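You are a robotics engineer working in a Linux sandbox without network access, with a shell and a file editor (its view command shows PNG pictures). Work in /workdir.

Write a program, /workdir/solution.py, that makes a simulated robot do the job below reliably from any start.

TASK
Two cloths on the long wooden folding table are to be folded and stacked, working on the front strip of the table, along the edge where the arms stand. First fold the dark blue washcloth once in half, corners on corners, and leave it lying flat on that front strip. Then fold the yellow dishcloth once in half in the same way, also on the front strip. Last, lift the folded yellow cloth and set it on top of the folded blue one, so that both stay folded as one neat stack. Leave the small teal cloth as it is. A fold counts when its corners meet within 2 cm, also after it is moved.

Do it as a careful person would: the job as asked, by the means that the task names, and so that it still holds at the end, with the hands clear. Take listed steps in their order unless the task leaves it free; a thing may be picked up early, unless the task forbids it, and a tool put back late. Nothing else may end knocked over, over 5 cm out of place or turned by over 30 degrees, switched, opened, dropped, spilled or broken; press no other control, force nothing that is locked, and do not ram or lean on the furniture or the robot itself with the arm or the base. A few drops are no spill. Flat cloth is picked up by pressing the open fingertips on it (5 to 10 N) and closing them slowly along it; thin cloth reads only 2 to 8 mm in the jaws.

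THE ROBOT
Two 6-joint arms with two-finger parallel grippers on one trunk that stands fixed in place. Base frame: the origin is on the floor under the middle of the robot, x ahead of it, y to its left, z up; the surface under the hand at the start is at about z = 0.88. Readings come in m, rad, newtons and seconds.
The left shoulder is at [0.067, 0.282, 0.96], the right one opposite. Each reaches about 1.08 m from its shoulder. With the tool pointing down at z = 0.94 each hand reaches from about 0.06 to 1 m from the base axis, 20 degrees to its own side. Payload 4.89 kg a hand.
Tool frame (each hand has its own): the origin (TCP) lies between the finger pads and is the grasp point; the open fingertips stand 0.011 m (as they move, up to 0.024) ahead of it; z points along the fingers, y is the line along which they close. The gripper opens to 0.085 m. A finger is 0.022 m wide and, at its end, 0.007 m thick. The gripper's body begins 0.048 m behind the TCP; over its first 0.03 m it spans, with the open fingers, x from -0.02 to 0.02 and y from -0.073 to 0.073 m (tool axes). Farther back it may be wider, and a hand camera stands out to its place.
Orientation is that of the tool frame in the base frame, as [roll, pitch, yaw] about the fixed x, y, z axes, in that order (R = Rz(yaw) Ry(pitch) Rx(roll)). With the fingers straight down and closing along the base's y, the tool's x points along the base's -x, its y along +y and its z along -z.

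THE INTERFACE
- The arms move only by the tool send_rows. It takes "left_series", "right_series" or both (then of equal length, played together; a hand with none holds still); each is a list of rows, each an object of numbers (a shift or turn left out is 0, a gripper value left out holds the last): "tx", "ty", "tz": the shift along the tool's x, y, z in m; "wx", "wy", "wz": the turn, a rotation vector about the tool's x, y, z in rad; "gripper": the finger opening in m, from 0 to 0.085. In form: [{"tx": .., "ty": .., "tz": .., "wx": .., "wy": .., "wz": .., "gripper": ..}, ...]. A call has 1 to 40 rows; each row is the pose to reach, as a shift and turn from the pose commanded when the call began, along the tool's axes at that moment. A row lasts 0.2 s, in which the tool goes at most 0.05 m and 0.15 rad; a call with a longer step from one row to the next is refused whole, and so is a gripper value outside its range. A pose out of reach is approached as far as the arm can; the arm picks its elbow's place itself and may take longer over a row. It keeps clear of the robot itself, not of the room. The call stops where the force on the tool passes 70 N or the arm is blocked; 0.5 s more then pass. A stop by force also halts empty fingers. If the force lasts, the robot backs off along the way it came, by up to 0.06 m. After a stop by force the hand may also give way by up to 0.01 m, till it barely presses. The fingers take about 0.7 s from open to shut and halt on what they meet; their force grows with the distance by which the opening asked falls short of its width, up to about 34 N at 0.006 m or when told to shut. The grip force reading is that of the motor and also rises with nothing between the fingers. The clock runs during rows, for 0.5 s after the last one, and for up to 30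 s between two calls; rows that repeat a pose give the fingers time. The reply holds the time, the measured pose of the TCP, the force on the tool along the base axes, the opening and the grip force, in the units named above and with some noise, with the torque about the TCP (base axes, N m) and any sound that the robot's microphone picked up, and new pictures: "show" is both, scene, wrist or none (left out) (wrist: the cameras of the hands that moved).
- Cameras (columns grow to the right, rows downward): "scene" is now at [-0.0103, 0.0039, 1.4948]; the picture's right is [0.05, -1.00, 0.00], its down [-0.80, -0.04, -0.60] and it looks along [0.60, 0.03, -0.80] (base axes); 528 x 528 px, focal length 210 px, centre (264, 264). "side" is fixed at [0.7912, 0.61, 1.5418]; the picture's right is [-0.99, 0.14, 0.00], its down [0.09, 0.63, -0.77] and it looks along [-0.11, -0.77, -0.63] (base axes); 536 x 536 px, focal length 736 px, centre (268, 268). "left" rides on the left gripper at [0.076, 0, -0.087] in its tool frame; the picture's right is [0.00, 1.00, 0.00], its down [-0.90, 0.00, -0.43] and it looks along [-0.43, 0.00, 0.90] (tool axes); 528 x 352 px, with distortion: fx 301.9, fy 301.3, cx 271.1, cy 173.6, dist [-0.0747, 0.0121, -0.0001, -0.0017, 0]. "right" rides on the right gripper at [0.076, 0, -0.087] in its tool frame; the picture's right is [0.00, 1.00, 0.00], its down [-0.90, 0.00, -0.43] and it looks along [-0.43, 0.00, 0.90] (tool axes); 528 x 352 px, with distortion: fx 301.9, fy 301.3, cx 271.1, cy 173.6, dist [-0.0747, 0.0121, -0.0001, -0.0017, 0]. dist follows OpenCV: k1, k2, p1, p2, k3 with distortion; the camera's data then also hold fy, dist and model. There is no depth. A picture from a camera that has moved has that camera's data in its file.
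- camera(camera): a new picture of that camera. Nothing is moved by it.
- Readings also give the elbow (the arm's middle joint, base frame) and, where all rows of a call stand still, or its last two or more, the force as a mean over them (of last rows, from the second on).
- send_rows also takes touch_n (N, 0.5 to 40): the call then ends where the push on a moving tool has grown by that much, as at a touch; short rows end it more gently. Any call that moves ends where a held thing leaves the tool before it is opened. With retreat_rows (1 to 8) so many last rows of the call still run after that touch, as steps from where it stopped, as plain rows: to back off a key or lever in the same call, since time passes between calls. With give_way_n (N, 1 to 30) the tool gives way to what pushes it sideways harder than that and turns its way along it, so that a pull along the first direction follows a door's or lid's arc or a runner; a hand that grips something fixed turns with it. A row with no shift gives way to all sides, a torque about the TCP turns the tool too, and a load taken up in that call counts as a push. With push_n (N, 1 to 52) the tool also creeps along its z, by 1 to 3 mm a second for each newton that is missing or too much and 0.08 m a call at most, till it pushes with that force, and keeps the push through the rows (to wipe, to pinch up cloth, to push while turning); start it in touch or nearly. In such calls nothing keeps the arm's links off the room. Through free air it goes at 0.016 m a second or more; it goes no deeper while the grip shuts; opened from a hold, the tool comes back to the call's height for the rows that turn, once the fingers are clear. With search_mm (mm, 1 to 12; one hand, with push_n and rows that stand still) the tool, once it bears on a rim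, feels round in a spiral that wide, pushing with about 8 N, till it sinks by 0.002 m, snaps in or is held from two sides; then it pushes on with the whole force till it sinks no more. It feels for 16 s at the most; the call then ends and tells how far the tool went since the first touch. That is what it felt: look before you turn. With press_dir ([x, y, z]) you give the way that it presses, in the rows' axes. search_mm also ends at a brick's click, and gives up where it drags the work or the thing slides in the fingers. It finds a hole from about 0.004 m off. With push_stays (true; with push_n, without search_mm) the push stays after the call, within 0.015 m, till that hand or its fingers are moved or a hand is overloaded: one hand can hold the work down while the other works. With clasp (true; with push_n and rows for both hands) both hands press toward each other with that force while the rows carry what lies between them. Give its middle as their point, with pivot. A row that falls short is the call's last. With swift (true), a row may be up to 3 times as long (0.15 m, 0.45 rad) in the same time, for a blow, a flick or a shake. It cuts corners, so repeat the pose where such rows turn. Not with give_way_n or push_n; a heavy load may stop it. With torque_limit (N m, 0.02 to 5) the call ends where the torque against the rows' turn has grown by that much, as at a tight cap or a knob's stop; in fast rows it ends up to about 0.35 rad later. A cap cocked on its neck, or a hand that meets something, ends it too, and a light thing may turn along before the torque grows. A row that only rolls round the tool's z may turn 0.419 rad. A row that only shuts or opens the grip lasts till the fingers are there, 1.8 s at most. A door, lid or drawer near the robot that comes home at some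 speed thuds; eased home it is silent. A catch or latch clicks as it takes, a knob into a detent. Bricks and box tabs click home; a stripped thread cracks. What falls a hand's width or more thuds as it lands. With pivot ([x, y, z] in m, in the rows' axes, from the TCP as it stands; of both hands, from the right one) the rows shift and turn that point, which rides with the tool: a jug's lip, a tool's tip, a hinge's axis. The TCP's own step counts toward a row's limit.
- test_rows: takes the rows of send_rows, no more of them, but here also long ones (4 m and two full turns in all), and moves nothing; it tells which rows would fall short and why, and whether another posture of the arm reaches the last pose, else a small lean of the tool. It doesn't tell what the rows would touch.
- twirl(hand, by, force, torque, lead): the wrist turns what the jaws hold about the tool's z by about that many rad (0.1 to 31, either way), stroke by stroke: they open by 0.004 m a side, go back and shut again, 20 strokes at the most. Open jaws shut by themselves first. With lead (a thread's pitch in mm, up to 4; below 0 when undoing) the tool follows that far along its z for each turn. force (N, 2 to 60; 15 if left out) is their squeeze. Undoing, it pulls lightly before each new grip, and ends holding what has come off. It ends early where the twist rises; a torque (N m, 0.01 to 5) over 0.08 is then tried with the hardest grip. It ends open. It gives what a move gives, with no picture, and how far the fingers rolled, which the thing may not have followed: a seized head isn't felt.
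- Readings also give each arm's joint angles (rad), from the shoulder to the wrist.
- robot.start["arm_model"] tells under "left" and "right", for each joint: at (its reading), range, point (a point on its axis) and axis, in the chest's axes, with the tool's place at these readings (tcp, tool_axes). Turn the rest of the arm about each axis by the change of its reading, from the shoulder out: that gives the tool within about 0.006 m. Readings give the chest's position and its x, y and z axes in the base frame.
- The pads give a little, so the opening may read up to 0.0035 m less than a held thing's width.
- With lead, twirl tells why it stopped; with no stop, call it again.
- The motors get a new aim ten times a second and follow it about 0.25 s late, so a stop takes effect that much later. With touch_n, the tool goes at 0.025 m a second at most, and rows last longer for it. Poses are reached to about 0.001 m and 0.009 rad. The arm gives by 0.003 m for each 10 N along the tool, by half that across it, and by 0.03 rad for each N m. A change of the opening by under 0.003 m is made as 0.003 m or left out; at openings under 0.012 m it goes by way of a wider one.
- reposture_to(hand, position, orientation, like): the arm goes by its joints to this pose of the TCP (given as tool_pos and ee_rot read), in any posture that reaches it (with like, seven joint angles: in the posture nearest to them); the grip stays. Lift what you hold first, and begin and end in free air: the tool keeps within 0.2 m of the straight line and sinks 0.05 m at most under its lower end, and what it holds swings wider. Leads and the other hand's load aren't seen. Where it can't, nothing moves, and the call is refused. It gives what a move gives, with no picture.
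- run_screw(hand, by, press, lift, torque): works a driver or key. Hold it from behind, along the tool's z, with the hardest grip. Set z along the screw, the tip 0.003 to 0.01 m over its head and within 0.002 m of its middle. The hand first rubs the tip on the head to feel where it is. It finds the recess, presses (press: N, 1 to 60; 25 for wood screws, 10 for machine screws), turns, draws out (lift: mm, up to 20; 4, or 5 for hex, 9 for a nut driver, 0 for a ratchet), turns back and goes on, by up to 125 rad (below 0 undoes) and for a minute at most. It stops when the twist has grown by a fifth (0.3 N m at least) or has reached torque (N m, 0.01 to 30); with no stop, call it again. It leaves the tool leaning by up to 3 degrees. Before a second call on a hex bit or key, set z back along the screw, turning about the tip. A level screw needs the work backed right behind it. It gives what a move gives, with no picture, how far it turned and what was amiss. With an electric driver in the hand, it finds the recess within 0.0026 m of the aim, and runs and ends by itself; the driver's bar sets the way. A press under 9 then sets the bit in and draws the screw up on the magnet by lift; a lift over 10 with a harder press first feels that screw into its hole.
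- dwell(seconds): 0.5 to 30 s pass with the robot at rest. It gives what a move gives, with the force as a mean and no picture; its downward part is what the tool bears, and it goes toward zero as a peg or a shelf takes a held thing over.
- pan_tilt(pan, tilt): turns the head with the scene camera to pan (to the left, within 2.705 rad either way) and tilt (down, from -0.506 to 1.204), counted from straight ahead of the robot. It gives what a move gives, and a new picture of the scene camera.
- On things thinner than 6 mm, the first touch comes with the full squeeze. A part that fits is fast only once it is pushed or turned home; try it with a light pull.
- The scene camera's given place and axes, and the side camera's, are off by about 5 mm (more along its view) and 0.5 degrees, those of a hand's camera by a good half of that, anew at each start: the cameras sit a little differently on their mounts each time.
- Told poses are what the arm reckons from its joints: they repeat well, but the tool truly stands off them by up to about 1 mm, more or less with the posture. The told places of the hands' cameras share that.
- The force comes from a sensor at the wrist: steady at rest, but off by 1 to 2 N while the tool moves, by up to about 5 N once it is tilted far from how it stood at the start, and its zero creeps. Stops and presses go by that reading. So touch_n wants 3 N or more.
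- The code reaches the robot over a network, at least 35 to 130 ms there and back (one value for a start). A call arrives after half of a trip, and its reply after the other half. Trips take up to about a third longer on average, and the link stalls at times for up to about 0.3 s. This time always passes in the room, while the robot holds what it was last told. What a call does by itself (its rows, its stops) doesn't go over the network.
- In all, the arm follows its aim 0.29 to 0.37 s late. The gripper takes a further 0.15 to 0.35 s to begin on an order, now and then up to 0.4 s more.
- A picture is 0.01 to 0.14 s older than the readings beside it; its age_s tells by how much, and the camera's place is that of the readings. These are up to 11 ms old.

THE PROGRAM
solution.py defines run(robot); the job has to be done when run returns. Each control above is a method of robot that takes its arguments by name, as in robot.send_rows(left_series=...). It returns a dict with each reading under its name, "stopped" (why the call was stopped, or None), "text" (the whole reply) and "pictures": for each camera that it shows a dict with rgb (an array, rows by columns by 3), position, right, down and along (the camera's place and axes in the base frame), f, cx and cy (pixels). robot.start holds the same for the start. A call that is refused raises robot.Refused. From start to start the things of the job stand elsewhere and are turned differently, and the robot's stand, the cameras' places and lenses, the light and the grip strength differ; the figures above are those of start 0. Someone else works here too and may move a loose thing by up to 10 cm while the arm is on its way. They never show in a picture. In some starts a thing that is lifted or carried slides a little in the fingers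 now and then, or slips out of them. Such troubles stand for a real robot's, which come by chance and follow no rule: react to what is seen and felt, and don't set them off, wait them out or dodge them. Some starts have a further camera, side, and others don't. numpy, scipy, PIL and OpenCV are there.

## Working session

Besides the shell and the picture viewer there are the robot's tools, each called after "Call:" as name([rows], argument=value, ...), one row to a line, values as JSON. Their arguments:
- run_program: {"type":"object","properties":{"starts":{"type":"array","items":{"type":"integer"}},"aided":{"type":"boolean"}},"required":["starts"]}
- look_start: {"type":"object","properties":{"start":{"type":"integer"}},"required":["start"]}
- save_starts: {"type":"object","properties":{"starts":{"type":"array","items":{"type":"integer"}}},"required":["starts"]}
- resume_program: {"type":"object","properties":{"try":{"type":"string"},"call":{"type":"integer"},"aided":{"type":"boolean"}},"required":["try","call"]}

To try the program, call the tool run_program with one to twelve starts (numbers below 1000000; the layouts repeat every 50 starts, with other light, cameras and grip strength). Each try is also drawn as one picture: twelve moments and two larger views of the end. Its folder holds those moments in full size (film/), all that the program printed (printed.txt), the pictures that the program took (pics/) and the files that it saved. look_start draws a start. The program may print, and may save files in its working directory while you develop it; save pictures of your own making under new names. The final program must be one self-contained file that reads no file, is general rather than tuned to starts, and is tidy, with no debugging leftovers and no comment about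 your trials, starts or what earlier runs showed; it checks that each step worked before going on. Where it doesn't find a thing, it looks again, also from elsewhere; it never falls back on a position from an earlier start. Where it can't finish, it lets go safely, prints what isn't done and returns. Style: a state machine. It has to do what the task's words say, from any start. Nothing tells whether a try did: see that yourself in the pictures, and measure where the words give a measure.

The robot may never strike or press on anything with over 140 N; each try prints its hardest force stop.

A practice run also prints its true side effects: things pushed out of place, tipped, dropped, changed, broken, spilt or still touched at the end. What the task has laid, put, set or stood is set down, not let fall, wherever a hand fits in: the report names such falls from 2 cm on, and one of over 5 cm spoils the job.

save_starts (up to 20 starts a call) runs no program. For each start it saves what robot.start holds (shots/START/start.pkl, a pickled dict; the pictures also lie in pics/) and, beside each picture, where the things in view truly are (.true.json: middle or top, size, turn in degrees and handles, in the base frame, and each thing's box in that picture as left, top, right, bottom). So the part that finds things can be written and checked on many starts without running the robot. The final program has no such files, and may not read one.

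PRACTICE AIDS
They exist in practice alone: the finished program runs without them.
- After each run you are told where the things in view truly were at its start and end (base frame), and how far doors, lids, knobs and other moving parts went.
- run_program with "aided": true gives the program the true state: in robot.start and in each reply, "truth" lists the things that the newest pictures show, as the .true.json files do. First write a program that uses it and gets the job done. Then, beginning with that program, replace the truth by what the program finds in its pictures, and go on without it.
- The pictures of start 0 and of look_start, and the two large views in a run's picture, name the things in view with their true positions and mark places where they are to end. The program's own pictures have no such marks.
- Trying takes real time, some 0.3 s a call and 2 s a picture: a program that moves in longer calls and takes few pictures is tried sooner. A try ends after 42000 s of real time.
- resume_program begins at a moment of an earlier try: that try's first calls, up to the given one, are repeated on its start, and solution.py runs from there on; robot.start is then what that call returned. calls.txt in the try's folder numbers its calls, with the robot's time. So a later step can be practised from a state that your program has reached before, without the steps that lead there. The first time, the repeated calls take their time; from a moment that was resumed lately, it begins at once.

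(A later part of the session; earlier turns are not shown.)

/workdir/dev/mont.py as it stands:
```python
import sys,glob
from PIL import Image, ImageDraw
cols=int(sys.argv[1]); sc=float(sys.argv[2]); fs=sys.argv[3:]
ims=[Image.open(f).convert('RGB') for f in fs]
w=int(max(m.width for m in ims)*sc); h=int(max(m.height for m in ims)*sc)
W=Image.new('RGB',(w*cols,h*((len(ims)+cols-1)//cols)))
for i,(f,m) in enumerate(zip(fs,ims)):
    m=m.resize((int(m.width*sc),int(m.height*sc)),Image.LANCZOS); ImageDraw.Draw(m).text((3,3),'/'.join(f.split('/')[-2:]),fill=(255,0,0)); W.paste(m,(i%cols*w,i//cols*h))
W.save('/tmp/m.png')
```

Call:
run_program(starts=[1,2,3,4,5,6,7,8], aided=true)

```text
start 1: the program ran to its end; ended at 82 s after 61 calls; force stops 0; side effects: none; picture: runs/004_start1/film.png
truly, at the start (base frame, m): blue washcloth middle [0.578, 0.088, 0.883], its own corners [[0.471, 0.185, 0.883], [0.479, -0.013, 0.883], [0.678, -0.005, 0.884], [0.67, 0.192, 0.884]], 100% lying open; folding table front top [0.545, 0.09, 0.88], turned -90.0 degrees; yellow dishcloth middle [0.578, -0.212, 0.881], its own corners [[0.484, -0.118, 0.881], [0.471, -0.286, 0.881], [0.667, -0.302, 0.883], [0.681, -0.135, 0.881]], 100% lying open; sponge middle [0.586, 0.42, 0.896]; dosing cup middle [0.696, 0.46, 0.91], turned -90.0 degrees; stain brush middle [0.586, 0.29, 0.897], turned -80.0 degrees; kitchen scale tare button middle [0.714, -0.335, 0.899], slid to -0.0 (shut 0.0, open 0.002); brass door key middle [0.835, 0.295, 0.881], turned -70.0 degrees; kitchen scale middle [0.8, -0.28, 0.889], turned -90.0 degrees; teal baby washcloth middle [0.749, 0.627, 0.883], its own corners [[0.677, 0.699, 0.884], [0.679, 0.561, 0.883], [0.816, 0.558,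 0.885], [0.815, 0.696, 0.883]], 100% lying open; sock drawer middle [0.647, -0.13, 0.75], slid to -0.0 (shut 0.0, open 0.336); stain kit drawer middle [0.647, 0.31, 0.75], slid to 0.0 (shut 0.0, open 0.336)
truly, at the end (base frame, m): blue washcloth middle [0.521, 0.085, 0.887], its own corners [[0.473, 0.184, 0.883], [0.48, -0.013, 0.883], [0.478, -0.013, 0.895], [0.47, 0.183, 0.889]], 54% lying open; folding table front top [0.545, 0.09, 0.88], turned -90.0 degrees; yellow dishcloth middle [0.543, -0.196, 0.885], its own corners [[0.487, -0.113, 0.881], [0.477, -0.28, 0.881], [0.613, -0.22, 0.881], [0.507, -0.118, 0.889]], 57% lying open; stain brush middle [0.586, 0.29, 0.897], turned -80.0 degrees; sponge middle [0.586, 0.42, 0.896]; sock drawer middle [0.647, -0.13, 0.75], slid to -0.0 (shut 0.0, open 0.336); stain kit drawer middle [0.647, 0.31, 0.75], slid to 0.0 (shut 0.0, open 0.336); brass door key middle [0.835, 0.295, 0.881], turned -70.0 degrees; dosing cup middle [0.696, 0.46, 0.91], turned -90.0 degrees; kitchen scale middle [0.8, -0.28, 0.889], turned -90.0 degrees; kitchen scale tare button middle [0.714, -0.335, 0.899], slid to -0.0 (shut 0.0, open 0.002); coat button middle [0.975, -0.065, 0.886], turned -81.0 degrees; pocket finds dish middle [0.99, -0.03, 0.892], turned -90.0 degrees; laundry soap bar middle [1.0, 0.12, 0.898], turned -90.0 degrees; soap dish middle [1.0, 0.12, 0.886], turned -90.0 degrees; coin middle [1.005, 0.005, 0.885], turned 0.0 degrees
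truly, parts that move: kitchen scale tare button slides from 0 (shut) to 2 (open) mm: -0 at the start, -0 to -0 on the way, -0 at the end; sock drawer slides from 0 (shut) to 336 (open) mm: -0 at the start, -0 to -0 on the way, -0 at the end; stain kit drawer slides from 0 (shut) to 336 (open) mm: 0 at the start, 0 to 0 on the way, 0 at the end; clothes peg leg turns from 0 (shut) to 22 (open) degrees: -0 at the start, -0 to -0 on the way, -0 at the end; clothes peg leg turns from 0 (shut) to 22 (open) degrees: -0 at the start, -0 to -0 on the way, -0 at the end; clothes peg leg turns from 0 (shut) to 22 (open) degrees: -0 at the start, -0 to -0 on the way, -0 at the end; clothes peg leg turns from 0 (shut) to 22 (open) degrees: -0 at the start, -0 to -0 on the way, -0 at the end; spare pacs drawer slides from 0 (shut) to 336 (open) mm: 0 at the start, 0 to 0 on the way, 0 at the end

start 2: the program ran to its end; ended at 83 s after 61 calls; force stops 0; side effects: none; picture: runs/004_start2/film.png
truly, at the start (base frame, m): blue washcloth middle [0.628, 0.088, 0.883], its own corners [[0.521, 0.185, 0.883], [0.529, -0.013, 0.883], [0.728, -0.005, 0.884], [0.72, 0.192, 0.884]], 100% lying open; folding table front top [0.595, 0.09, 0.88], turned -90.0 degrees; yellow dishcloth middle [0.628, -0.212, 0.881], its own corners [[0.534, -0.118, 0.881], [0.521, -0.286, 0.881], [0.717, -0.302, 0.883], [0.731, -0.135, 0.881]], 100% lying open; kitchen scale tare button middle [0.764, -0.335, 0.899], slid to -0.0 (shut 0.0, open 0.002); kitchen scale middle [0.85, -0.28, 0.889], turned -90.0 degrees; stain brush middle [0.625, 0.29, 0.897], turned -80.0 degrees; sponge middle [0.625, 0.42, 0.896]; dosing cup middle [0.735, 0.46, 0.91], turned -90.0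 degrees; sock drawer middle [0.697, -0.13, 0.75], slid to -0.0 (shut 0.0, open 0.336); hand crank washer lid middle [0.941, -0.57, 1.056], turned to -0.0 degrees (shut 0.0, open 105.0); hand washer crank middle [0.95, -0.585, 1.001], turned to -0.0 degrees (shut 0.0, open 360.0); clothes peg leg middle [1.033, -0.251, 0.889], turned to -0.0 degrees (shut 0.0, open 22.0); clothes peg middle [1.035, -0.24, 0.889], turned 0.0 degrees; hand crank washer middle [0.961, -0.57, 0.967], turned -90.0 degrees; clothes peg leg middle [1.033, -0.217, 0.889], turned to -0.0 degrees (shut 0.0, open 22.0); clothes peg middle [1.035, -0.206, 0.889], turned 0.0 degrees
truly, at the end (base frame, m): blue washcloth middle [0.571, 0.084, 0.887], its own corners [[0.523, 0.184, 0.883], [0.531, -0.013, 0.883], [0.527, -0.015, 0.895], [0.519, 0.181, 0.888]], 55% lying open; folding table front top [0.595, 0.09, 0.88], turned -90.0 degrees; yellow dishcloth middle [0.589, -0.199, 0.885], its own corners [[0.533, -0.117, 0.881], [0.526, -0.284, 0.881], [0.659, -0.222, 0.881], [0.553, -0.12, 0.889]], 56% lying open; stain brush middle [0.625, 0.29, 0.897], turned -80.0 degrees; brass door key middle [0.885, 0.295, 0.881], turned -70.0 degrees; sponge middle [0.625, 0.42, 0.896]; stain kit drawer middle [0.697, 0.31, 0.75], slid to 0.0 (shut 0.0, open 0.336); sock drawer middle [0.697, -0.13, 0.75], slid to -0.0 (shut 0.0, open 0.336); dosing cup middle [0.735, 0.46, 0.91], turned -90.0 degrees; coat button middle [1.025, -0.065, 0.886], turned -81.0 degrees; kitchen scale middle [0.85, -0.28, 0.889], turned -90.0 degrees; pocket finds dish middle [1.04, -0.03, 0.892], turned -90.0 degrees; laundry soap bar middle [1.05, 0.12, 0.898], turned -90.0 degrees; soap dish middle [1.05, 0.12, 0.886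], turned -90.0 degrees; coin middle [1.055, 0.005, 0.885], turned 0.0 degrees; kitchen scale tare button middle [0.764, -0.335, 0.899], slid to -0.0 (shut 0.0, open 0.002)
truly, parts that move: kitchen scale tare button slides from 0 (shut) to 2 (open) mm: -0 at the start, -0 to -0 on the way, -0 at the end; sock drawer slides from 0 (shut) to 336 (open) mm: -0 at the start, -0 to -0 on the way, -0 at the end; hand crank washer lid turns from 0 (shut) to 105 (open) degrees: -0 at the start, -0 to -0 on the way, -0 at the end; hand washer crank turns from 0 (shut) to 360 (open) degrees: -0 at the start, -0 to -0 on the way, -0 at the end; clothes peg leg turns from 0 (shut) to 22 (open) degrees: -0 at the start, -0 to -0 on the way, -0 at the end; clothes peg leg turns from 0 (shut) to 22 (open) degrees: -0 at the start, -0 to -0 on the way, -0 at the end; stain kit drawer slides from 0 (shut) to 336 (open) mm: 0 at the start, 0 to 0 on the way, 0 at the end; clothes peg leg turns from 0 (shut) to 22 (open) degrees: -0 at the start, -0 to -0 on the way, -0 at the end

start 3: the program ran to its end; ended at 81 s after 61 calls; force stops 0; side effects: none; picture: runs/004_start3/film.png
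truly, at the start (base frame, m): blue washcloth middle [0.578, 0.038, 0.883], its own corners [[0.471, 0.135, 0.883], [0.479, -0.063, 0.883], [0.678, -0.055, 0.884], [0.67, 0.142, 0.884]], 100% lying open; folding table front top [0.545, 0.04, 0.88], turned -90.0 degrees; yellow dishcloth middle [0.578, -0.262, 0.881], its own corners [[0.484, -0.168, 0.881], [0.471, -0.336, 0.881], [0.667, -0.352, 0.883], [0.681, -0.185, 0.881]], 100% lying open; kitchen scale tare button middle [0.714, -0.385, 0.899], slid to -0.0 (shut 0.0, open 0.002); stain brush middle [0.577, 0.24, 0.897], turned -80.0 degrees; kitchen scale middle [0.8, -0.33, 0.889], turned -90.0 degrees; sponge middle [0.577, 0.37, 0.896]; dosing cup middle [0.687, 0.41, 0.91], turned -90.0 degrees; sock drawer middle [0.647, -0.18, 0.75], slid to -0.0 (shut 0.0, open 0.336); hand crank washer lid middle [0.891, -0.62, 1.056], turned to -0.0 degrees (shut 0.0, open 105.0); clothes peg leg middle [0.983, -0.301, 0.889], turned to -0.0 degrees (shut 0.0, open 22.0); clothes peg middle [0.985, -0.29, 0.889], turned 0.0 degrees; clothes peg leg middle [0.983, -0.267, 0.889], turned to -0.0 degrees (shut 0.0, open 22.0); clothes peg middle [0.985, -0.256, 0.889], turned 0.0 degrees; clothes peg leg middle [0.983, -0.233, 0.889], turned to -0.0 degrees (shut 0.0, open 22.0); peg tray middle [0.985, -0.245, 0.892], turned -90.0 degrees
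truly, at the end (base frame, m): blue washcloth middle [0.521, 0.036, 0.887], its own corners [[0.474, 0.136, 0.883], [0.48, -0.062, 0.883], [0.476, -0.061, 0.896], [0.47, 0.135, 0.888]], 55% lying open; folding table front top [0.545, 0.04, 0.88], turned -90.0 degrees; yellow dishcloth middle [0.538, -0.249, 0.885], its own corners [[0.479, -0.169, 0.881], [0.478, -0.337, 0.881], [0.609, -0.271, 0.881], [0.5, -0.171, 0.89]], 56% lying open; stain brush middle [0.577, 0.24, 0.897], turned -80.0 degrees; sponge middle [0.577, 0.37, 0.896]; brass door key middle [0.835, 0.245, 0.881], turned -70.0 degrees; stain kit drawer middle [0.647, 0.26, 0.75], slid to 0.0 (shut 0.0, open 0.336); sock drawer middle [0.647, -0.18, 0.75], slid to -0.0 (shut 0.0, open 0.336); dosing cup middle [0.687, 0.41, 0.91], turned -90.0 degrees; kitchen scale middle [0.8, -0.33, 0.889], turned -90.0 degrees; coat button middle [0.975, -0.115, 0.886], turned -81.0 degrees; kitchen scale tare button middle [0.714, -0.385, 0.899], slid to -0.0 (shut 0.0, open 0.002); pocket finds dish middle [0.99, -0.08, 0.892], turned -90.0 degrees; laundry soap bar middle [1.0, 0.07, 0.898], turned -90.0 degrees; soap dish middle [1.0, 0.07, 0.886], turned -90.0 degrees; clothes peg middle [0.985, -0.188, 0.889], turned 0.0 degrees
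truly, parts that move: kitchen scale tare button slides from 0 (shut) to 2 (open) mm: -0 at the start, -0 to -0 on the way, -0 at the end; sock drawer slides from 0 (shut) to 336 (open) mm: -0 at the start, -0 to -0 on the way, -0 at the end; hand crank washer lid turns from 0 (shut) to 105 (open) degrees: -0 at the start, -0 to -0 on the way, -0 at the end; clothes peg leg turns from 0 (shut) to 22 (open) degrees: -0 at the start, -0 to -0 on the way, -0 at the end; clothes peg leg turns from 0 (shut) to 22 (open) degrees: -0 at the start, -0 to -0 on the way, -0 at the end; clothes peg leg turns from 0 (shut) to 22 (open) degrees: -0 at the start, -0 to -0 on the way, -0 at the end; stain kit drawer slides from 0 (shut) to 336 (open) mm: 0 at the start, 0 to 0 on the way, 0 at the end; clothes peg leg turns from 0 (shut) to 22 (open) degrees: -0 at the start, -0 to -0 on the way, -0 at the end

start 4: the program ran to its end; ended at 81 s after 61 calls; force stops 0; side effects: none; picture: runs/004_start4/film.png
truly, at the start (base frame, m): blue washcloth middle [0.628, 0.088, 0.883], its own corners [[0.521, 0.185, 0.883], [0.529, -0.013, 0.883], [0.728, -0.005, 0.884], [0.72, 0.192, 0.884]], 100% lying open; folding table front top [0.595, 0.09, 0.88], turned -90.0 degrees; yellow dishcloth middle [0.628, -0.212, 0.881], its own corners [[0.534, -0.118, 0.881], [0.521, -0.286, 0.881], [0.717, -0.302, 0.883], [0.731, -0.135, 0.881]], 100% lying open; stain brush middle [0.659, 0.29, 0.897], turned -80.0 degrees; kitchen scale tare button middle [0.764, -0.335, 0.899], slid to -0.0 (shut 0.0, open 0.002); sponge middle [0.659, 0.42, 0.896]; kitchen scale middle [0.85, -0.28, 0.889], turned -90.0 degrees; sock drawer middle [0.697, -0.13, 0.75],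 slid to -0.0 (shut 0.0, open 0.336); dosing cup middle [0.769, 0.46, 0.91], turned -90.0 degrees
truly, at the end (base frame, m): blue washcloth middle [0.573, 0.085, 0.887], its own corners [[0.526, 0.185, 0.883], [0.53, -0.012, 0.883], [0.526, -0.011, 0.895], [0.525, 0.185, 0.89]], 53% lying open; folding table front top [0.595, 0.09, 0.88], turned -90.0 degrees; yellow dishcloth middle [0.589, -0.198, 0.885], its own corners [[0.529, -0.118, 0.881], [0.528, -0.286, 0.881], [0.658, -0.222, 0.881], [0.553, -0.119, 0.89]], 55% lying open; stain brush middle [0.659, 0.29, 0.897], turned -80.0 degrees; brass door key middle [0.885, 0.295, 0.881], turned -70.0 degrees; sponge middle [0.659, 0.42, 0.896]; sock drawer middle [0.697, -0.13, 0.75], slid to -0.0 (shut 0.0, open 0.336); stain kit drawer middle [0.697, 0.31, 0.75], slid to 0.0 (shut 0.0, open 0.336); dosing cup middle [0.769, 0.46, 0.91], turned -90.0 degrees; coat button middle [1.025, -0.065, 0.886], turned -81.0 degrees; kitchen scale middle [0.85, -0.28, 0.889], turned -90.0 degrees; pocket finds dish middle [1.04, -0.03, 0.892], turned -90.0 degrees; laundry soap bar middle [1.05, 0.12, 0.898], turned -90.0 degrees; soap dish middle [1.05, 0.12, 0.886], turned -90.0 degrees; coin middle [1.055, 0.005, 0.885], turned 0.0 degrees; coin middle [1.055, -0.03, 0.885], turned 40.0 degrees
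truly, parts that move: kitchen scale tare button slides from 0 (shut) to 2 (open) mm: -0 at the start, -0 to -0 on the way, -0 at the end; sock drawer slides from 0 (shut) to 336 (open) mm: -0 at the start, -0 to -0 on the way, -0 at the end; stain kit drawer slides from 0 (shut) to 336 (open) mm: 0 at the start, 0 to 0 on the way, 0 at the end; clothes peg leg turns from 0 (shut) to 22 (open) degrees: -0 at the start, -0 to -0 on the way, -0 at the end; clothes peg leg turns from 0 (shut) to 22 (open) degrees: -0 at the start, -0 to -0 on the way, -0 at the end; clothes peg leg turns from 0 (shut) to 22 (open) degrees: -0 at the start, -0 to -0 on the way, -0 at the end; clothes peg leg turns from 0 (shut) to 22 (open) degrees: -0 at the start, -0 to -0 on the way, -0 at the end; spare pacs drawer slides from 0 (shut) to 336 (open) mm: 0 at the start, 0 to 0 on the way, 0 at the end

start 5: the program ran to its end; ended at 85 s after 61 calls; force stops 0; side effects: none; picture: runs/004_start5/film.png
truly, at the start (base frame, m): blue washcloth middle [0.578, 0.038, 0.883], its own corners [[0.471, 0.135, 0.883], [0.479, -0.063, 0.883], [0.678, -0.055, 0.884], [0.67, 0.142, 0.884]], 100% lying open; folding table front top [0.545, 0.04, 0.88], turned -90.0 degrees; yellow dishcloth middle [0.578, -0.262, 0.881], its own corners [[0.484, -0.168, 0.881], [0.471, -0.336, 0.881], [0.667, -0.352, 0.883], [0.681, -0.185, 0.881]], 100% lying open; stain brush middle [0.672, 0.24, 0.897], turned -80.0 degrees; sponge middle [0.672, 0.37, 0.896]; brass door key middle [0.835, 0.245, 0.881], turned -70.0 degrees; dosing cup middle [0.782, 0.41, 0.91], turned -90.0 degrees; stain kit drawer middle [0.647, 0.26, 0.75], slid to 0.0 (shut 0.0, open 0.336); kitchen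 scale tare button middle [0.714, -0.385, 0.899], slid to -0.0 (shut 0.0, open 0.002); sock drawer middle [0.647, -0.18, 0.75], slid to -0.0 (shut 0.0, open 0.336); kitchen scale middle [0.8, -0.33, 0.889], turned -90.0 degrees; laundry soap bar middle [1.0, 0.07, 0.898], turned -90.0 degrees; softener pump middle [1.067, 0.19, 1.046], slid to -0.0 (shut 0.0, open 0.018); soap dish middle [1.0, 0.07, 0.886], turned -90.0 degrees; teal baby washcloth middle [0.749, 0.577, 0.883], its own corners [[0.677, 0.649, 0.884], [0.679, 0.511, 0.883], [0.816, 0.508, 0.885], [0.815, 0.646, 0.883]], 100% lying open; detergent pump middle [1.067, 0.34, 1.046], slid to -0.0 (shut 0.0, open 0.018)
truly, at the end (base frame, m): blue washcloth middle [0.529, 0.037, 0.887], its own corners [[0.48, 0.136, 0.883], [0.488, -0.061, 0.883], [0.484, -0.061, 0.895], [0.478, 0.135, 0.889]], 54% lying open; folding table front top [0.545, 0.04, 0.88], turned -90.0 degrees; yellow dishcloth middle [0.551, -0.242, 0.885], its own corners [[0.498, -0.157, 0.881], [0.481, -0.324, 0.881], [0.621, -0.269, 0.881], [0.52, -0.162, 0.889]], 57% lying open; stain brush middle [0.672, 0.24, 0.897], turned -80.0 degrees; sponge middle [0.672, 0.37, 0.896]; brass door key middle [0.835, 0.245, 0.881], turned -70.0 degrees; stain kit drawer middle [0.647, 0.26, 0.75], slid to 0.0 (shut 0.0, open 0.336); sock drawer middle [0.647, -0.18, 0.75], slid to -0.0 (shut 0.0, open 0.336); dosing cup middle [0.782, 0.41, 0.91], turned -90.0 degrees; kitchen scale middle [0.8, -0.33, 0.889], turned -90.0 degrees; coat button middle [0.975, -0.115, 0.886], turned -81.0 degrees; kitchen scale tare button middle [0.714, -0.385, 0.899], slid to -0.0 (shut 0.0, open 0.002); pocket finds dish middle [0.99, -0.08, 0.892], turned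 -90.0 degrees; laundry soap bar middle [1.0, 0.07, 0.898], turned -90.0 degrees; soap dish middle [1.0, 0.07, 0.886], turned -90.0 degrees; coin middle [1.005, -0.045, 0.885], turned 0.0 degrees
truly, parts that move: stain kit drawer slides from 0 (shut) to 336 (open) mm: 0 at the start, 0 to 0 on the way, 0 at the end; kitchen scale tare button slides from 0 (shut) to 2 (open) mm: -0 at the start, -0 to -0 on the way, -0 at the end; sock drawer slides from 0 (shut) to 336 (open) mm: -0 at the start, -0 to -0 on the way, -0 at the end; softener pump slides from 0 (shut) to 18 (open) mm: -0 at the start, -0 to -0 on the way, -0 at the end; detergent pump slides from 0 (shut) to 18 (open) mm: -0 at the start, -0 to -0 on the way, -0 at the end; clothes peg leg turns from 0 (shut) to 22 (open) degrees: -0 at the start, -0 to -0 on the way, -0 at the end; clothes peg leg turns from 0 (shut) to 22 (open) degrees: -0 at the start, -0 to -0 on the way, -0 at the end; clothes peg leg turns from 0 (shut) to 22 (open) degrees: -0 at the start, -0 to -0 on the way, -0 at the end

start 6: the program ran to its end; ended at 87 s after 61 calls; force stops 0; side effects: none; picture: runs/004_start6/film.png
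truly, at the start (base frame, m): blue washcloth middle [0.578, 0.038, 0.883], its own corners [[0.471, 0.135, 0.883], [0.479, -0.063, 0.883], [0.678, -0.055, 0.884], [0.67, 0.142, 0.884]], 100% lying open; folding table front top [0.545, 0.04, 0.88], turned -90.0 degrees; yellow dishcloth middle [0.578, -0.262, 0.881], its own corners [[0.484, -0.168, 0.881], [0.471, -0.336, 0.881], [0.667, -0.352, 0.883], [0.681, -0.185, 0.881]], 100% lying open; stain brush middle [0.609, 0.24, 0.897], turned -80.0 degrees; sponge middle [0.609, 0.37, 0.896]; kitchen scale tare button middle [0.714, -0.385, 0.899], slid to -0.0 (shut 0.0, open 0.002); dosing cup middle [0.719, 0.41, 0.91], turned -90.0 degrees; kitchen scale middle [0.8, -0.33, 0.889], turned -90.0 degrees; sock drawer middle [0.647, -0.18, 0.75], slid to -0.0 (shut 0.0, open 0.336); brass door key middle [0.835, 0.245, 0.881], turned -70.0 degrees; stain kit drawer middle [0.647, 0.26, 0.75], slid to 0.0 (shut 0.0, open 0.336)
truly, at the end (base frame, m): blue washcloth middle [0.52, 0.036, 0.887], its own corners [[0.474, 0.135, 0.883], [0.482, -0.062, 0.883], [0.474, -0.062, 0.894], [0.467, 0.134, 0.895]], 56% lying open; folding table front top [0.545, 0.04, 0.88], turned -90.0 degrees; yellow dishcloth middle [0.542, -0.248, 0.885], its own corners [[0.483, -0.166, 0.881], [0.478, -0.334, 0.881], [0.613, -0.27, 0.881], [0.504, -0.171, 0.888]], 57% lying open; stain brush middle [0.609, 0.24, 0.897], turned -80.0 degrees; sponge middle [0.609, 0.37, 0.896]; brass door key middle [0.835, 0.245, 0.881], turned -70.0 degrees; stain kit drawer middle [0.647, 0.26, 0.75], slid to 0.0 (shut 0.0, open 0.336); sock drawer middle [0.647, -0.18, 0.75], slid to -0.0 (shut 0.0, open 0.336); dosing cup middle [0.719,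 0.41, 0.91], turned -90.0 degrees; kitchen scale middle [0.8, -0.33, 0.889], turned -90.0 degrees; kitchen scale tare button middle [0.714, -0.385, 0.899], slid to -0.0 (shut 0.0, open 0.002); coat button middle [0.975, -0.115, 0.886], turned -81.0 degrees; pocket finds dish middle [0.99, -0.08, 0.892], turned -90.0 degrees; laundry soap bar middle [1.0, 0.07, 0.898], turned -90.0 degrees; soap dish middle [1.0, 0.07, 0.886], turned -90.0 degrees; coin middle [1.005, -0.045, 0.885], turned 0.0 degrees
truly, parts that move: kitchen scale tare button slides from 0 (shut) to 2 (open) mm: -0 at the start, -0 to -0 on the way, -0 at the end; sock drawer slides from 0 (shut) to 336 (open) mm: -0 at the start, -0 to -0 on the way, -0 at the end; stain kit drawer slides from 0 (shut) to 336 (open) mm: 0 at the start, 0 to 0 on the way, 0 at the end; clothes peg leg turns from 0 (shut) to 22 (open) degrees: -0 at the start, -0 to -0 on the way, -0 at the end; clothes peg leg turns from 0 (shut) to 22 (open) degrees: -0 at the start, -0 to -0 on the way, -0 at the end; clothes peg leg turns from 0 (shut) to 22 (open) degrees: -0 at the start, -0 to -0 on the way, -0 at the end; clothes peg leg turns from 0 (shut) to 22 (open) degrees: -0 at the start, -0 to -0 on the way, -0 at the end; spare pacs drawer slides from 0 (shut) to 336 (open) mm: 0 at the start, 0 to 0 on the way, 0 at the end

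start 7: the program ran to its end; ended at 69 s after 59 calls; force stops 0; side effects: none; picture: runs/004_start7/film.png
truly, at the start (base frame, m): blue washcloth middle [0.628, -0.012, 0.883], its own corners [[0.521, 0.085, 0.883], [0.529, -0.113, 0.883], [0.728, -0.105, 0.884], [0.72, 0.092, 0.884]], 100% lying open; folding table front top [0.595, -0.01, 0.88], turned -90.0 degrees; yellow dishcloth middle [0.628, -0.312, 0.881], its own corners [[0.534, -0.218, 0.881], [0.521, -0.386, 0.881], [0.717, -0.402, 0.883], [0.731, -0.235, 0.881]], 100% lying open; kitchen scale tare button middle [0.764, -0.435, 0.899], slid to -0.0 (shut 0.0, open 0.002); kitchen scale middle [0.85, -0.38, 0.889], turned -90.0 degrees; sock drawer middle [0.697, -0.23, 0.75], slid to -0.0 (shut 0.0, open 0.336); stain brush middle [0.812, 0.19, 0.897], turned -80.0 degrees; sponge middle [0.812, 0.32, 0.896]; stain kit drawer middle [0.697, 0.21, 0.75], slid to 0.0 (shut 0.0, open 0.336); brass door key middle [0.885, 0.195, 0.881], turned -70.0 degrees
truly, at the end (base frame, m): blue washcloth middle [0.575, -0.022, 0.887], its own corners [[0.521, 0.082, 0.883], [0.528, -0.115, 0.883], [0.551, -0.127, 0.895], [0.515, 0.061, 0.888]], 55% lying open; folding table front top [0.595, -0.01, 0.88], turned -90.0 degrees; yellow dishcloth middle [0.628, -0.312, 0.881], its own corners [[0.534, -0.218, 0.881], [0.521, -0.386, 0.881], [0.717, -0.402, 0.883], [0.731, -0.235, 0.881]], 100% lying open; stain brush middle [0.812, 0.19, 0.897], turned -80.0 degrees; brass door key middle [0.885, 0.195, 0.881], turned -70.0 degrees; sponge middle [0.812, 0.32, 0.896]; stain kit drawer middle [0.697, 0.21, 0.75], slid to 0.0 (shut 0.0, open 0.336); sock drawer middle [0.697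, -0.23, 0.75], slid to -0.0 (shut 0.0, open 0.336); kitchen scale middle [0.85, -0.38, 0.889], turned -90.0 degrees; coat button middle [1.025, -0.165, 0.886], turned -81.0 degrees; kitchen scale tare button middle [0.764, -0.435, 0.899], slid to -0.0 (shut 0.0, open 0.002); pocket finds dish middle [1.04, -0.13, 0.892], turned -90.0 degrees; coin middle [1.055, -0.095, 0.885], turned 0.0 degrees; laundry soap bar middle [1.05, 0.02, 0.898], turned -90.0 degrees; coin middle [1.055, -0.13, 0.885], turned 40.0 degrees; soap dish middle [1.05, 0.02, 0.886], turned -90.0 degrees
truly, parts that move: kitchen scale tare button slides from 0 (shut) to 2 (open) mm: -0 at the start, -0 to -0 on the way, -0 at the end; sock drawer slides from 0 (shut) to 336 (open) mm: -0 at the start, -0 to -0 on the way, -0 at the end; stain kit drawer slides from 0 (shut) to 336 (open) mm: 0 at the start, 0 to 0 on the way, 0 at the end; clothes peg leg turns from 0 (shut) to 22 (open) degrees: -0 at the start, -0 to -0 on the way, -0 at the end; clothes peg leg turns from 0 (shut) to 22 (open) degrees: -0 at the start, -0 to -0 on the way, -0 at the end; clothes peg leg turns from 0 (shut) to 22 (open) degrees: -0 at the start, -0 to -0 on the way, -0 at the end; clothes peg leg turns from 0 (shut) to 22 (open) degrees: -0 at the start, -0 to -0 on the way, -0 at the end; spare pacs drawer slides from 0 (shut) to 336 (open) mm: 0 at the start, 0 to 0 on the way, 0 at the end

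start 8: the program ran to its end; ended at 81 s after 61 calls; force stops 0; side effects: none; picture: runs/004_start8/film.png
truly, at the start (base frame, m): blue washcloth middle [0.578, 0.088, 0.883], its own corners [[0.471, 0.185, 0.883], [0.479, -0.013, 0.883], [0.678, -0.005, 0.884], [0.67, 0.192, 0.884]], 100% lying open; folding table front top [0.545, 0.09, 0.88], turned -90.0 degrees; yellow dishcloth middle [0.578, -0.212, 0.881], its own corners [[0.484, -0.118, 0.881], [0.471, -0.286, 0.881], [0.667, -0.302, 0.883], [0.681, -0.135, 0.881]], 100% lying open; dosing cup middle [0.685, 0.46, 0.91], turned -90.0 degrees; sponge middle [0.575, 0.42, 0.896]; stain brush middle [0.575, 0.29, 0.897], turned -80.0 degrees; brass door key middle [0.835, 0.295, 0.881], turned -70.0 degrees; teal baby washcloth middle [0.749, 0.627, 0.883], its own corners [[0.677, 0.699, 0.884], [0.679, 0.561, 0.883], [0.816, 0.558, 0.885], [0.815, 0.696, 0.883]], 100% lying open; stain kit drawer middle [0.647, 0.31, 0.75], slid to 0.0 (shut 0.0, open 0.336); kitchen scale tare button middle [0.714, -0.335, 0.899], slid to -0.0 (shut 0.0, open 0.002); catch jug middle [0.947, 0.6, 0.928], turned -90.0 degrees; detergent pump middle [1.067, 0.39, 1.046], slid to -0.0 (shut 0.0, open 0.018); kitchen scale middle [0.8, -0.28, 0.889], turned -90.0 degrees; softener pump middle [1.067, 0.24, 1.046], slid to -0.0 (shut 0.0, open 0.018); sock drawer middle [0.647, -0.13, 0.75], slid to -0.0 (shut 0.0, open 0.336); detergent dispenser middle [1.09, 0.39, 0.95], turned -90.0 degrees
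truly, at the end (base frame, m): blue washcloth middle [0.52, 0.085, 0.887], its own corners [[0.472, 0.184, 0.883], [0.479, -0.013, 0.883], [0.475, -0.014, 0.894], [0.469, 0.182, 0.889]], 54% lying open; folding table front top [0.545, 0.09, 0.88], turned -90.0 degrees; yellow dishcloth middle [0.537, -0.198, 0.885], its own corners [[0.482, -0.116, 0.881], [0.475, -0.284, 0.881], [0.605, -0.22, 0.881], [0.499, -0.117, 0.889]], 54% lying open; stain brush middle [0.575, 0.29, 0.897], turned -80.0 degrees; brass door key middle [0.835, 0.295, 0.881], turned -70.0 degrees; sponge middle [0.575, 0.42, 0.896]; stain kit drawer middle [0.647, 0.31, 0.75], slid to 0.0 (shut 0.0, open 0.336); sock drawer middle [0.647, -0.13, 0.75], slid to -0.0 (shut 0.0, open 0.336); dosing cup middle [0.685, 0.46, 0.91], turned -90.0 degrees; kitchen scale middle [0.8, -0.28, 0.889], turned -90.0 degrees; coat button middle [0.975, -0.065, 0.886], turned -81.0 degrees; pocket finds dish middle [0.99, -0.03, 0.892], turned -90.0 degrees; laundry soap bar middle [1.0, 0.12, 0.898], turned -90.0 degrees; kitchen scale tare button middle [0.714, -0.335, 0.899], slid to -0.0 (shut 0.0, open 0.002); soap dish middle [1.0, 0.12, 0.886], turned -90.0 degrees; coin middle [1.005, 0.005, 0.885], turned 0.0 degrees
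truly, parts that move: stain kit drawer slides from 0 (shut) to 336 (open) mm: 0 at the start, 0 to 0 on the way, 0 at the end; kitchen scale tare button slides from 0 (shut) to 2 (open) mm: -0 at the start, -0 to -0 on the way, -0 at the end; detergent pump slides from 0 (shut) to 18 (open) mm: -0 at the start, -0 to -0 on the way, -0 at the end; softener pump slides from 0 (shut) to 18 (open) mm: -0 at the start, -0 to -0 on the way, -0 at the end; sock drawer slides from 0 (shut) to 336 (open) mm: -0 at the start, -0 to -0 on the way, -0 at the end; clothes peg leg turns from 0 (shut) to 22 (open) degrees: -0 at the start, -0 to -0 on the way, -0 at the end; clothes peg leg turns from 0 (shut) to 22 (open) degrees: -0 at the start, -0 to -0 on the way, -0 at the end; clothes peg leg turns from 0 (shut) to 22 (open) degrees: -0 at the start, -0 to -0 on the way, -0 at the end
```

```bash
cd /workdir; for s in 1 4 7; do echo == $s; grep -E "STOP|shut l|again l|arc l|bluedone blue|yell(done) yell" runs/004_start$s/log.txt | sed -E "s/p=\[[^]]*\]//g; s/F=\[[^]]*\]//g; s/\[\[0.*top//" | cut -c1-150|head -14; done; R=runs/004_start1; python3 dev/mont.py 3 0.9 $R/v0[123]*.png $R/v08*.png $R/v09*.png $R/v10*.png
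```

```text
== 1
[15.3] shut l   g=0.0045 gf=7.9 | r   g=0.0045 gf=7.3
[16.7] again l   g=0.0045 gf=8.7 | r   g=0.0045 gf=7.5
[21.1] arc l   g=0.0032 gf=5.6 | r   g=0.0045 gf=7.8
[22.8] arc l   g=0.0032 gf=5.1 | r   g=0.0045 gf=7.5
     bluedone blue  0.895 c [0.521, 0.085, 0.887] gap [[-3, -1, 6], [-2, 0, 12]]
[43.0] shut l   g=0.0025 gf=10.7 | r   g=0.0000 gf=22.5
[44.3] again l   g=0.0025 gf=11.0 | r   g=0.0000 gf=22.6
[48.7] arc l   g=0.0025 gf=10.8 | r   g=0.0000 gf=23.2
[50.5] arc l   g=0.0025 gf=10.3 | r   g=0.0000 gf=22.8
     yelldone yell  0.903 c [0.54, -0.198, 0.885] gap [[21, -3, 8], [133, 64, 0]]
[64.5] shut l   g=0.0000 gf=21.6 | r   g=0.0000 gf=22.5
== 4
[14.8] shut l   g=0.0044 gf=9.7 | r   g=0.0040 gf=12.4
[16.1] again l   g=0.0044 gf=9.7 | r   g=0.0040 gf=11.7
[20.3] arc l   g=0.0036 gf=5.5 | r   g=0.0040 gf=12.2
[21.9] arc l   g=0.0032 gf=6.3 | r   g=0.0040 gf=11.3
     bluedone blue  0.896 c [0.573, 0.085, 0.887] gap [[-1, 0, 7], [-4, 1, 12]]
[43.0] shut l   g=0.0024 gf=16.1 | r   g=0.0004 gf=1.2
[44.3] again l   g=0.0024 gf=15.6 | r   g=0.0004 gf=0.8
[48.7] arc l   g=0.0024 gf=15.4 | r   g=0.0000 gf=0.1
[50.3] arc l   g=0.0024 gf=15.7 | r   g=0.0000 gf=0.0
     yelldone yell  0.903 c [0.589, -0.198, 0.885] gap [[24, -1, 9], [130, 64, 0]]
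[64.0] shut l   g=0.0000 gf=29.5 | r   g=0.0000 gf=30.0
== 7
[10.7] shut l   g=0.0015 gf=24.3 | r   g=0.0036 gf=25.1
   STOP stopped in row 16 (left hand): the held thing left the tool; the commanded pose is now the measured one
[15.4] arc l   g=0.0000 gf=11.1 | r   g=0.0036 gf=24.8
[17.2] arc l   g=0.0000 gf=11.6 | r   g=0.0036 gf=24.4
     bluedone blue  0.899 c [0.575, -0.022, 0.887] gap [[-6, -21, 5], [23, -12, 12]]
[32.0] shut l   g=0.0000 gf=31.5 | r   g=0.0000 gf=32.2
[36.4] arc l   g=0.0000 gf=31.8 | r   g=0.0000 gf=32.0
[38.1] arc l   g=0.0000 gf=31.6 | r   g=0.0000 gf=31.8
     yelldone yell  0.883 c [0.628, -0.312, 0.881] gap [[197, -17, 0], [196, -16, 2]]
[51.9] shut l   g=0.0000 gf=29.5 | r   g=0.0000 gf=32.3
```

View /tmp/m.png

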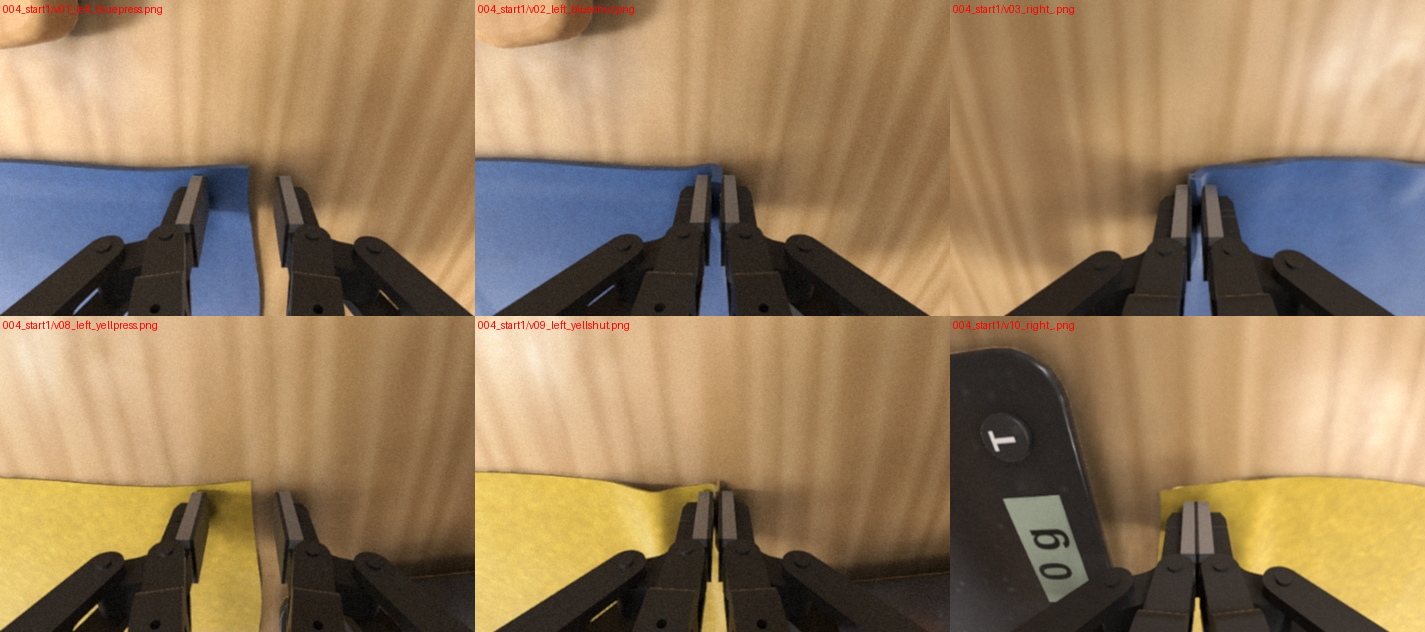

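```bash
cd /workdir; for s in 1 4 7; do echo == $s; grep -E "press l|shut l" runs/004_start$s/log.txt | cut -c1-170|head -4; done; grep -E "press l|shut l" runs/003_start0/printed.txt | cut -c1-170; python3 - <<'E'
import cv2
a=cv2.imread('/workdir/runs/002_start0/v02_right_press.png')[60:230,90:330]
b=cv2.imread('/workdir/runs/004_start1/v08_left_yellpress.png')[150:320,150:390]
cv2.imwrite('/tmp/m.png',cv2.resize(cv2.hconcat([a,b]),None,fx=3,fy=3,interpolation=cv2.INTER_CUBIC))
E
```

```text
== 1
[7.1] press l p=[0.6664 0.1759 0.9056] F=[0.  0.7 8.2] g=0.0325 gf=0.6 | r p=[0.6729 0.0102 0.9061] F=[-0.4 -0.5  7.2] g=0.0328 gf=1.2
[15.3] shut l p=[0.6536 0.1755 0.9074] F=[ 1.6 -0.7  7.6] g=0.0045 gf=7.9 | r p=[0.6598 0.0105 0.9071] F=[2.4 1.  7.1] g=0.0045 gf=7.3
[34.8] press l p=[ 0.6746 -0.1503  0.9043] F=[-0.4  0.5  8.7] g=0.0325 gf=0.9 | r p=[ 0.6637 -0.2853  0.9152] F=[-1.7  0.2  7.8] g=0.0325 gf=0.1
[43.0] shut l p=[ 0.6611 -0.1493  0.9053] F=[0.8 1.4 7.9] g=0.0025 gf=10.7 | r p=[ 0.6499 -0.2842  0.9055] F=[ 1.8 -0.8  6.8] g=0.0000 gf=22.5
== 4
[6.8] press l p=[0.7152 0.1757 0.9063] F=[-0.7  0.6  9. ] g=0.0320 gf=1.2 | r p=[0.7228 0.011  0.9056] F=[ 0.1 -0.8  9.1] g=0.0328 gf=1.3
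[14.8] shut l p=[0.7027 0.1754 0.9074] F=[ 1.2 -0.8  8.6] g=0.0044 gf=9.7 | r p=[0.7098 0.0108 0.9067] F=[3.1 0.  9. ] g=0.0040 gf=12.4
[35.0] press l p=[ 0.7239 -0.1518  0.9048] F=[-0.9 -0.1  9. ] g=0.0324 gf=0.6 | r p=[ 0.7136 -0.2855  0.9153] F=[-2.3 -0.4  8.8] g=0.0320 gf=0.1
[43.0] shut l p=[ 0.711  -0.1504  0.9056] F=[ 2.3 -0.5  9.3] g=0.0024 gf=16.1 | r p=[ 0.7001 -0.2842  0.9054] F=[ 1.4 -1.1  8. ] g=0.0004 gf=1.2
== 7
[7.4] press l p=[0.7154 0.0751 0.9108] F=[-0.2  0.3  1.1] g=0.0316 gf=0.0 | r p=[ 0.7221 -0.0889  0.9059] F=[ 0.1 -0.6  5.6] g=0.0320 gf=0.6
[10.7] shut l p=[0.7021 0.075  0.9077] F=[1.5 0.1 4.8] g=0.0015 gf=24.3 | r p=[ 0.7085 -0.0892  0.907 ] F=[1.7 1.6 5.2] g=0.0036 gf=25.1
[28.4] press l p=[ 0.6959 -0.1955  0.972 ] F=[0.5 0.4 0.9] g=0.0316 gf=0.0 | r p=[ 0.7028 -0.3624  0.9565] F=[ 0.1 -0.2  0.3] g=0.0325 gf=0.1
[32.0] shut l p=[ 0.6824 -0.1948  0.9567] F=[-0.3 -0.1  0.7] g=0.0000 gf=31.5 | r p=[ 0.6884 -0.3609  0.939 ] F=[ 0.6 -0.1  0. ] g=0.0000 gf=32.2
[7.2] press l p=[0.6146 0.1281 0.9061] F=[-0.4  0.4  7.4] g=0.0288 gf=1.4 | r p=[ 0.622  -0.0414  0.9057] F=[-1.1 -0.7  9.5] g=0.0279 gf=1.0
[10.7] shut l p=[0.6037 0.1272 0.9082] F=[ 2.9 -2.9  7.1] g=0.0029 gf=33.5 | r p=[ 0.6107 -0.0416  0.9071] F=[0.9 0.  7.9] g=0.0033 gf=33.8
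[30.0] press l p=[ 0.6245 -0.199   0.9054] F=[0.7 0.2 9.2] g=0.0284 gf=0.8 | r p=[ 0.6114 -0.3374  0.9059] F=[ 0.  -0.6  0.1] g=0.0275 gf=0.0
[33.3] shut l p=[ 0.6134 -0.1977  0.9057] F=[ 2.8 -0.3  7.1] g=0.0020 gf=33.9 | r p=[ 0.6011 -0.3368  0.9049] F=[1.5 0.2 6.3] g=0.0020 gf=33.7
[51.5] press l p=[ 0.4422 -0.1848  0.9054] F=[0.2 0.4 9.4] g=0.0279 gf=0.3 | r p=[ 0.4298 -0.3221  0.9049] F=[-1.2 -0.4  7.6] g=0.0279 gf=0.6
[59.5] shut l p=[ 0.4537 -0.1862  0.9067] F=[-1.6 -2.1  7.5] g=0.0029 gf=34.1 | r p=[ 0.442  -0.3224  0.9059] F=[-1.9  2.7  7.9] g=0.0040 gf=9.9
```

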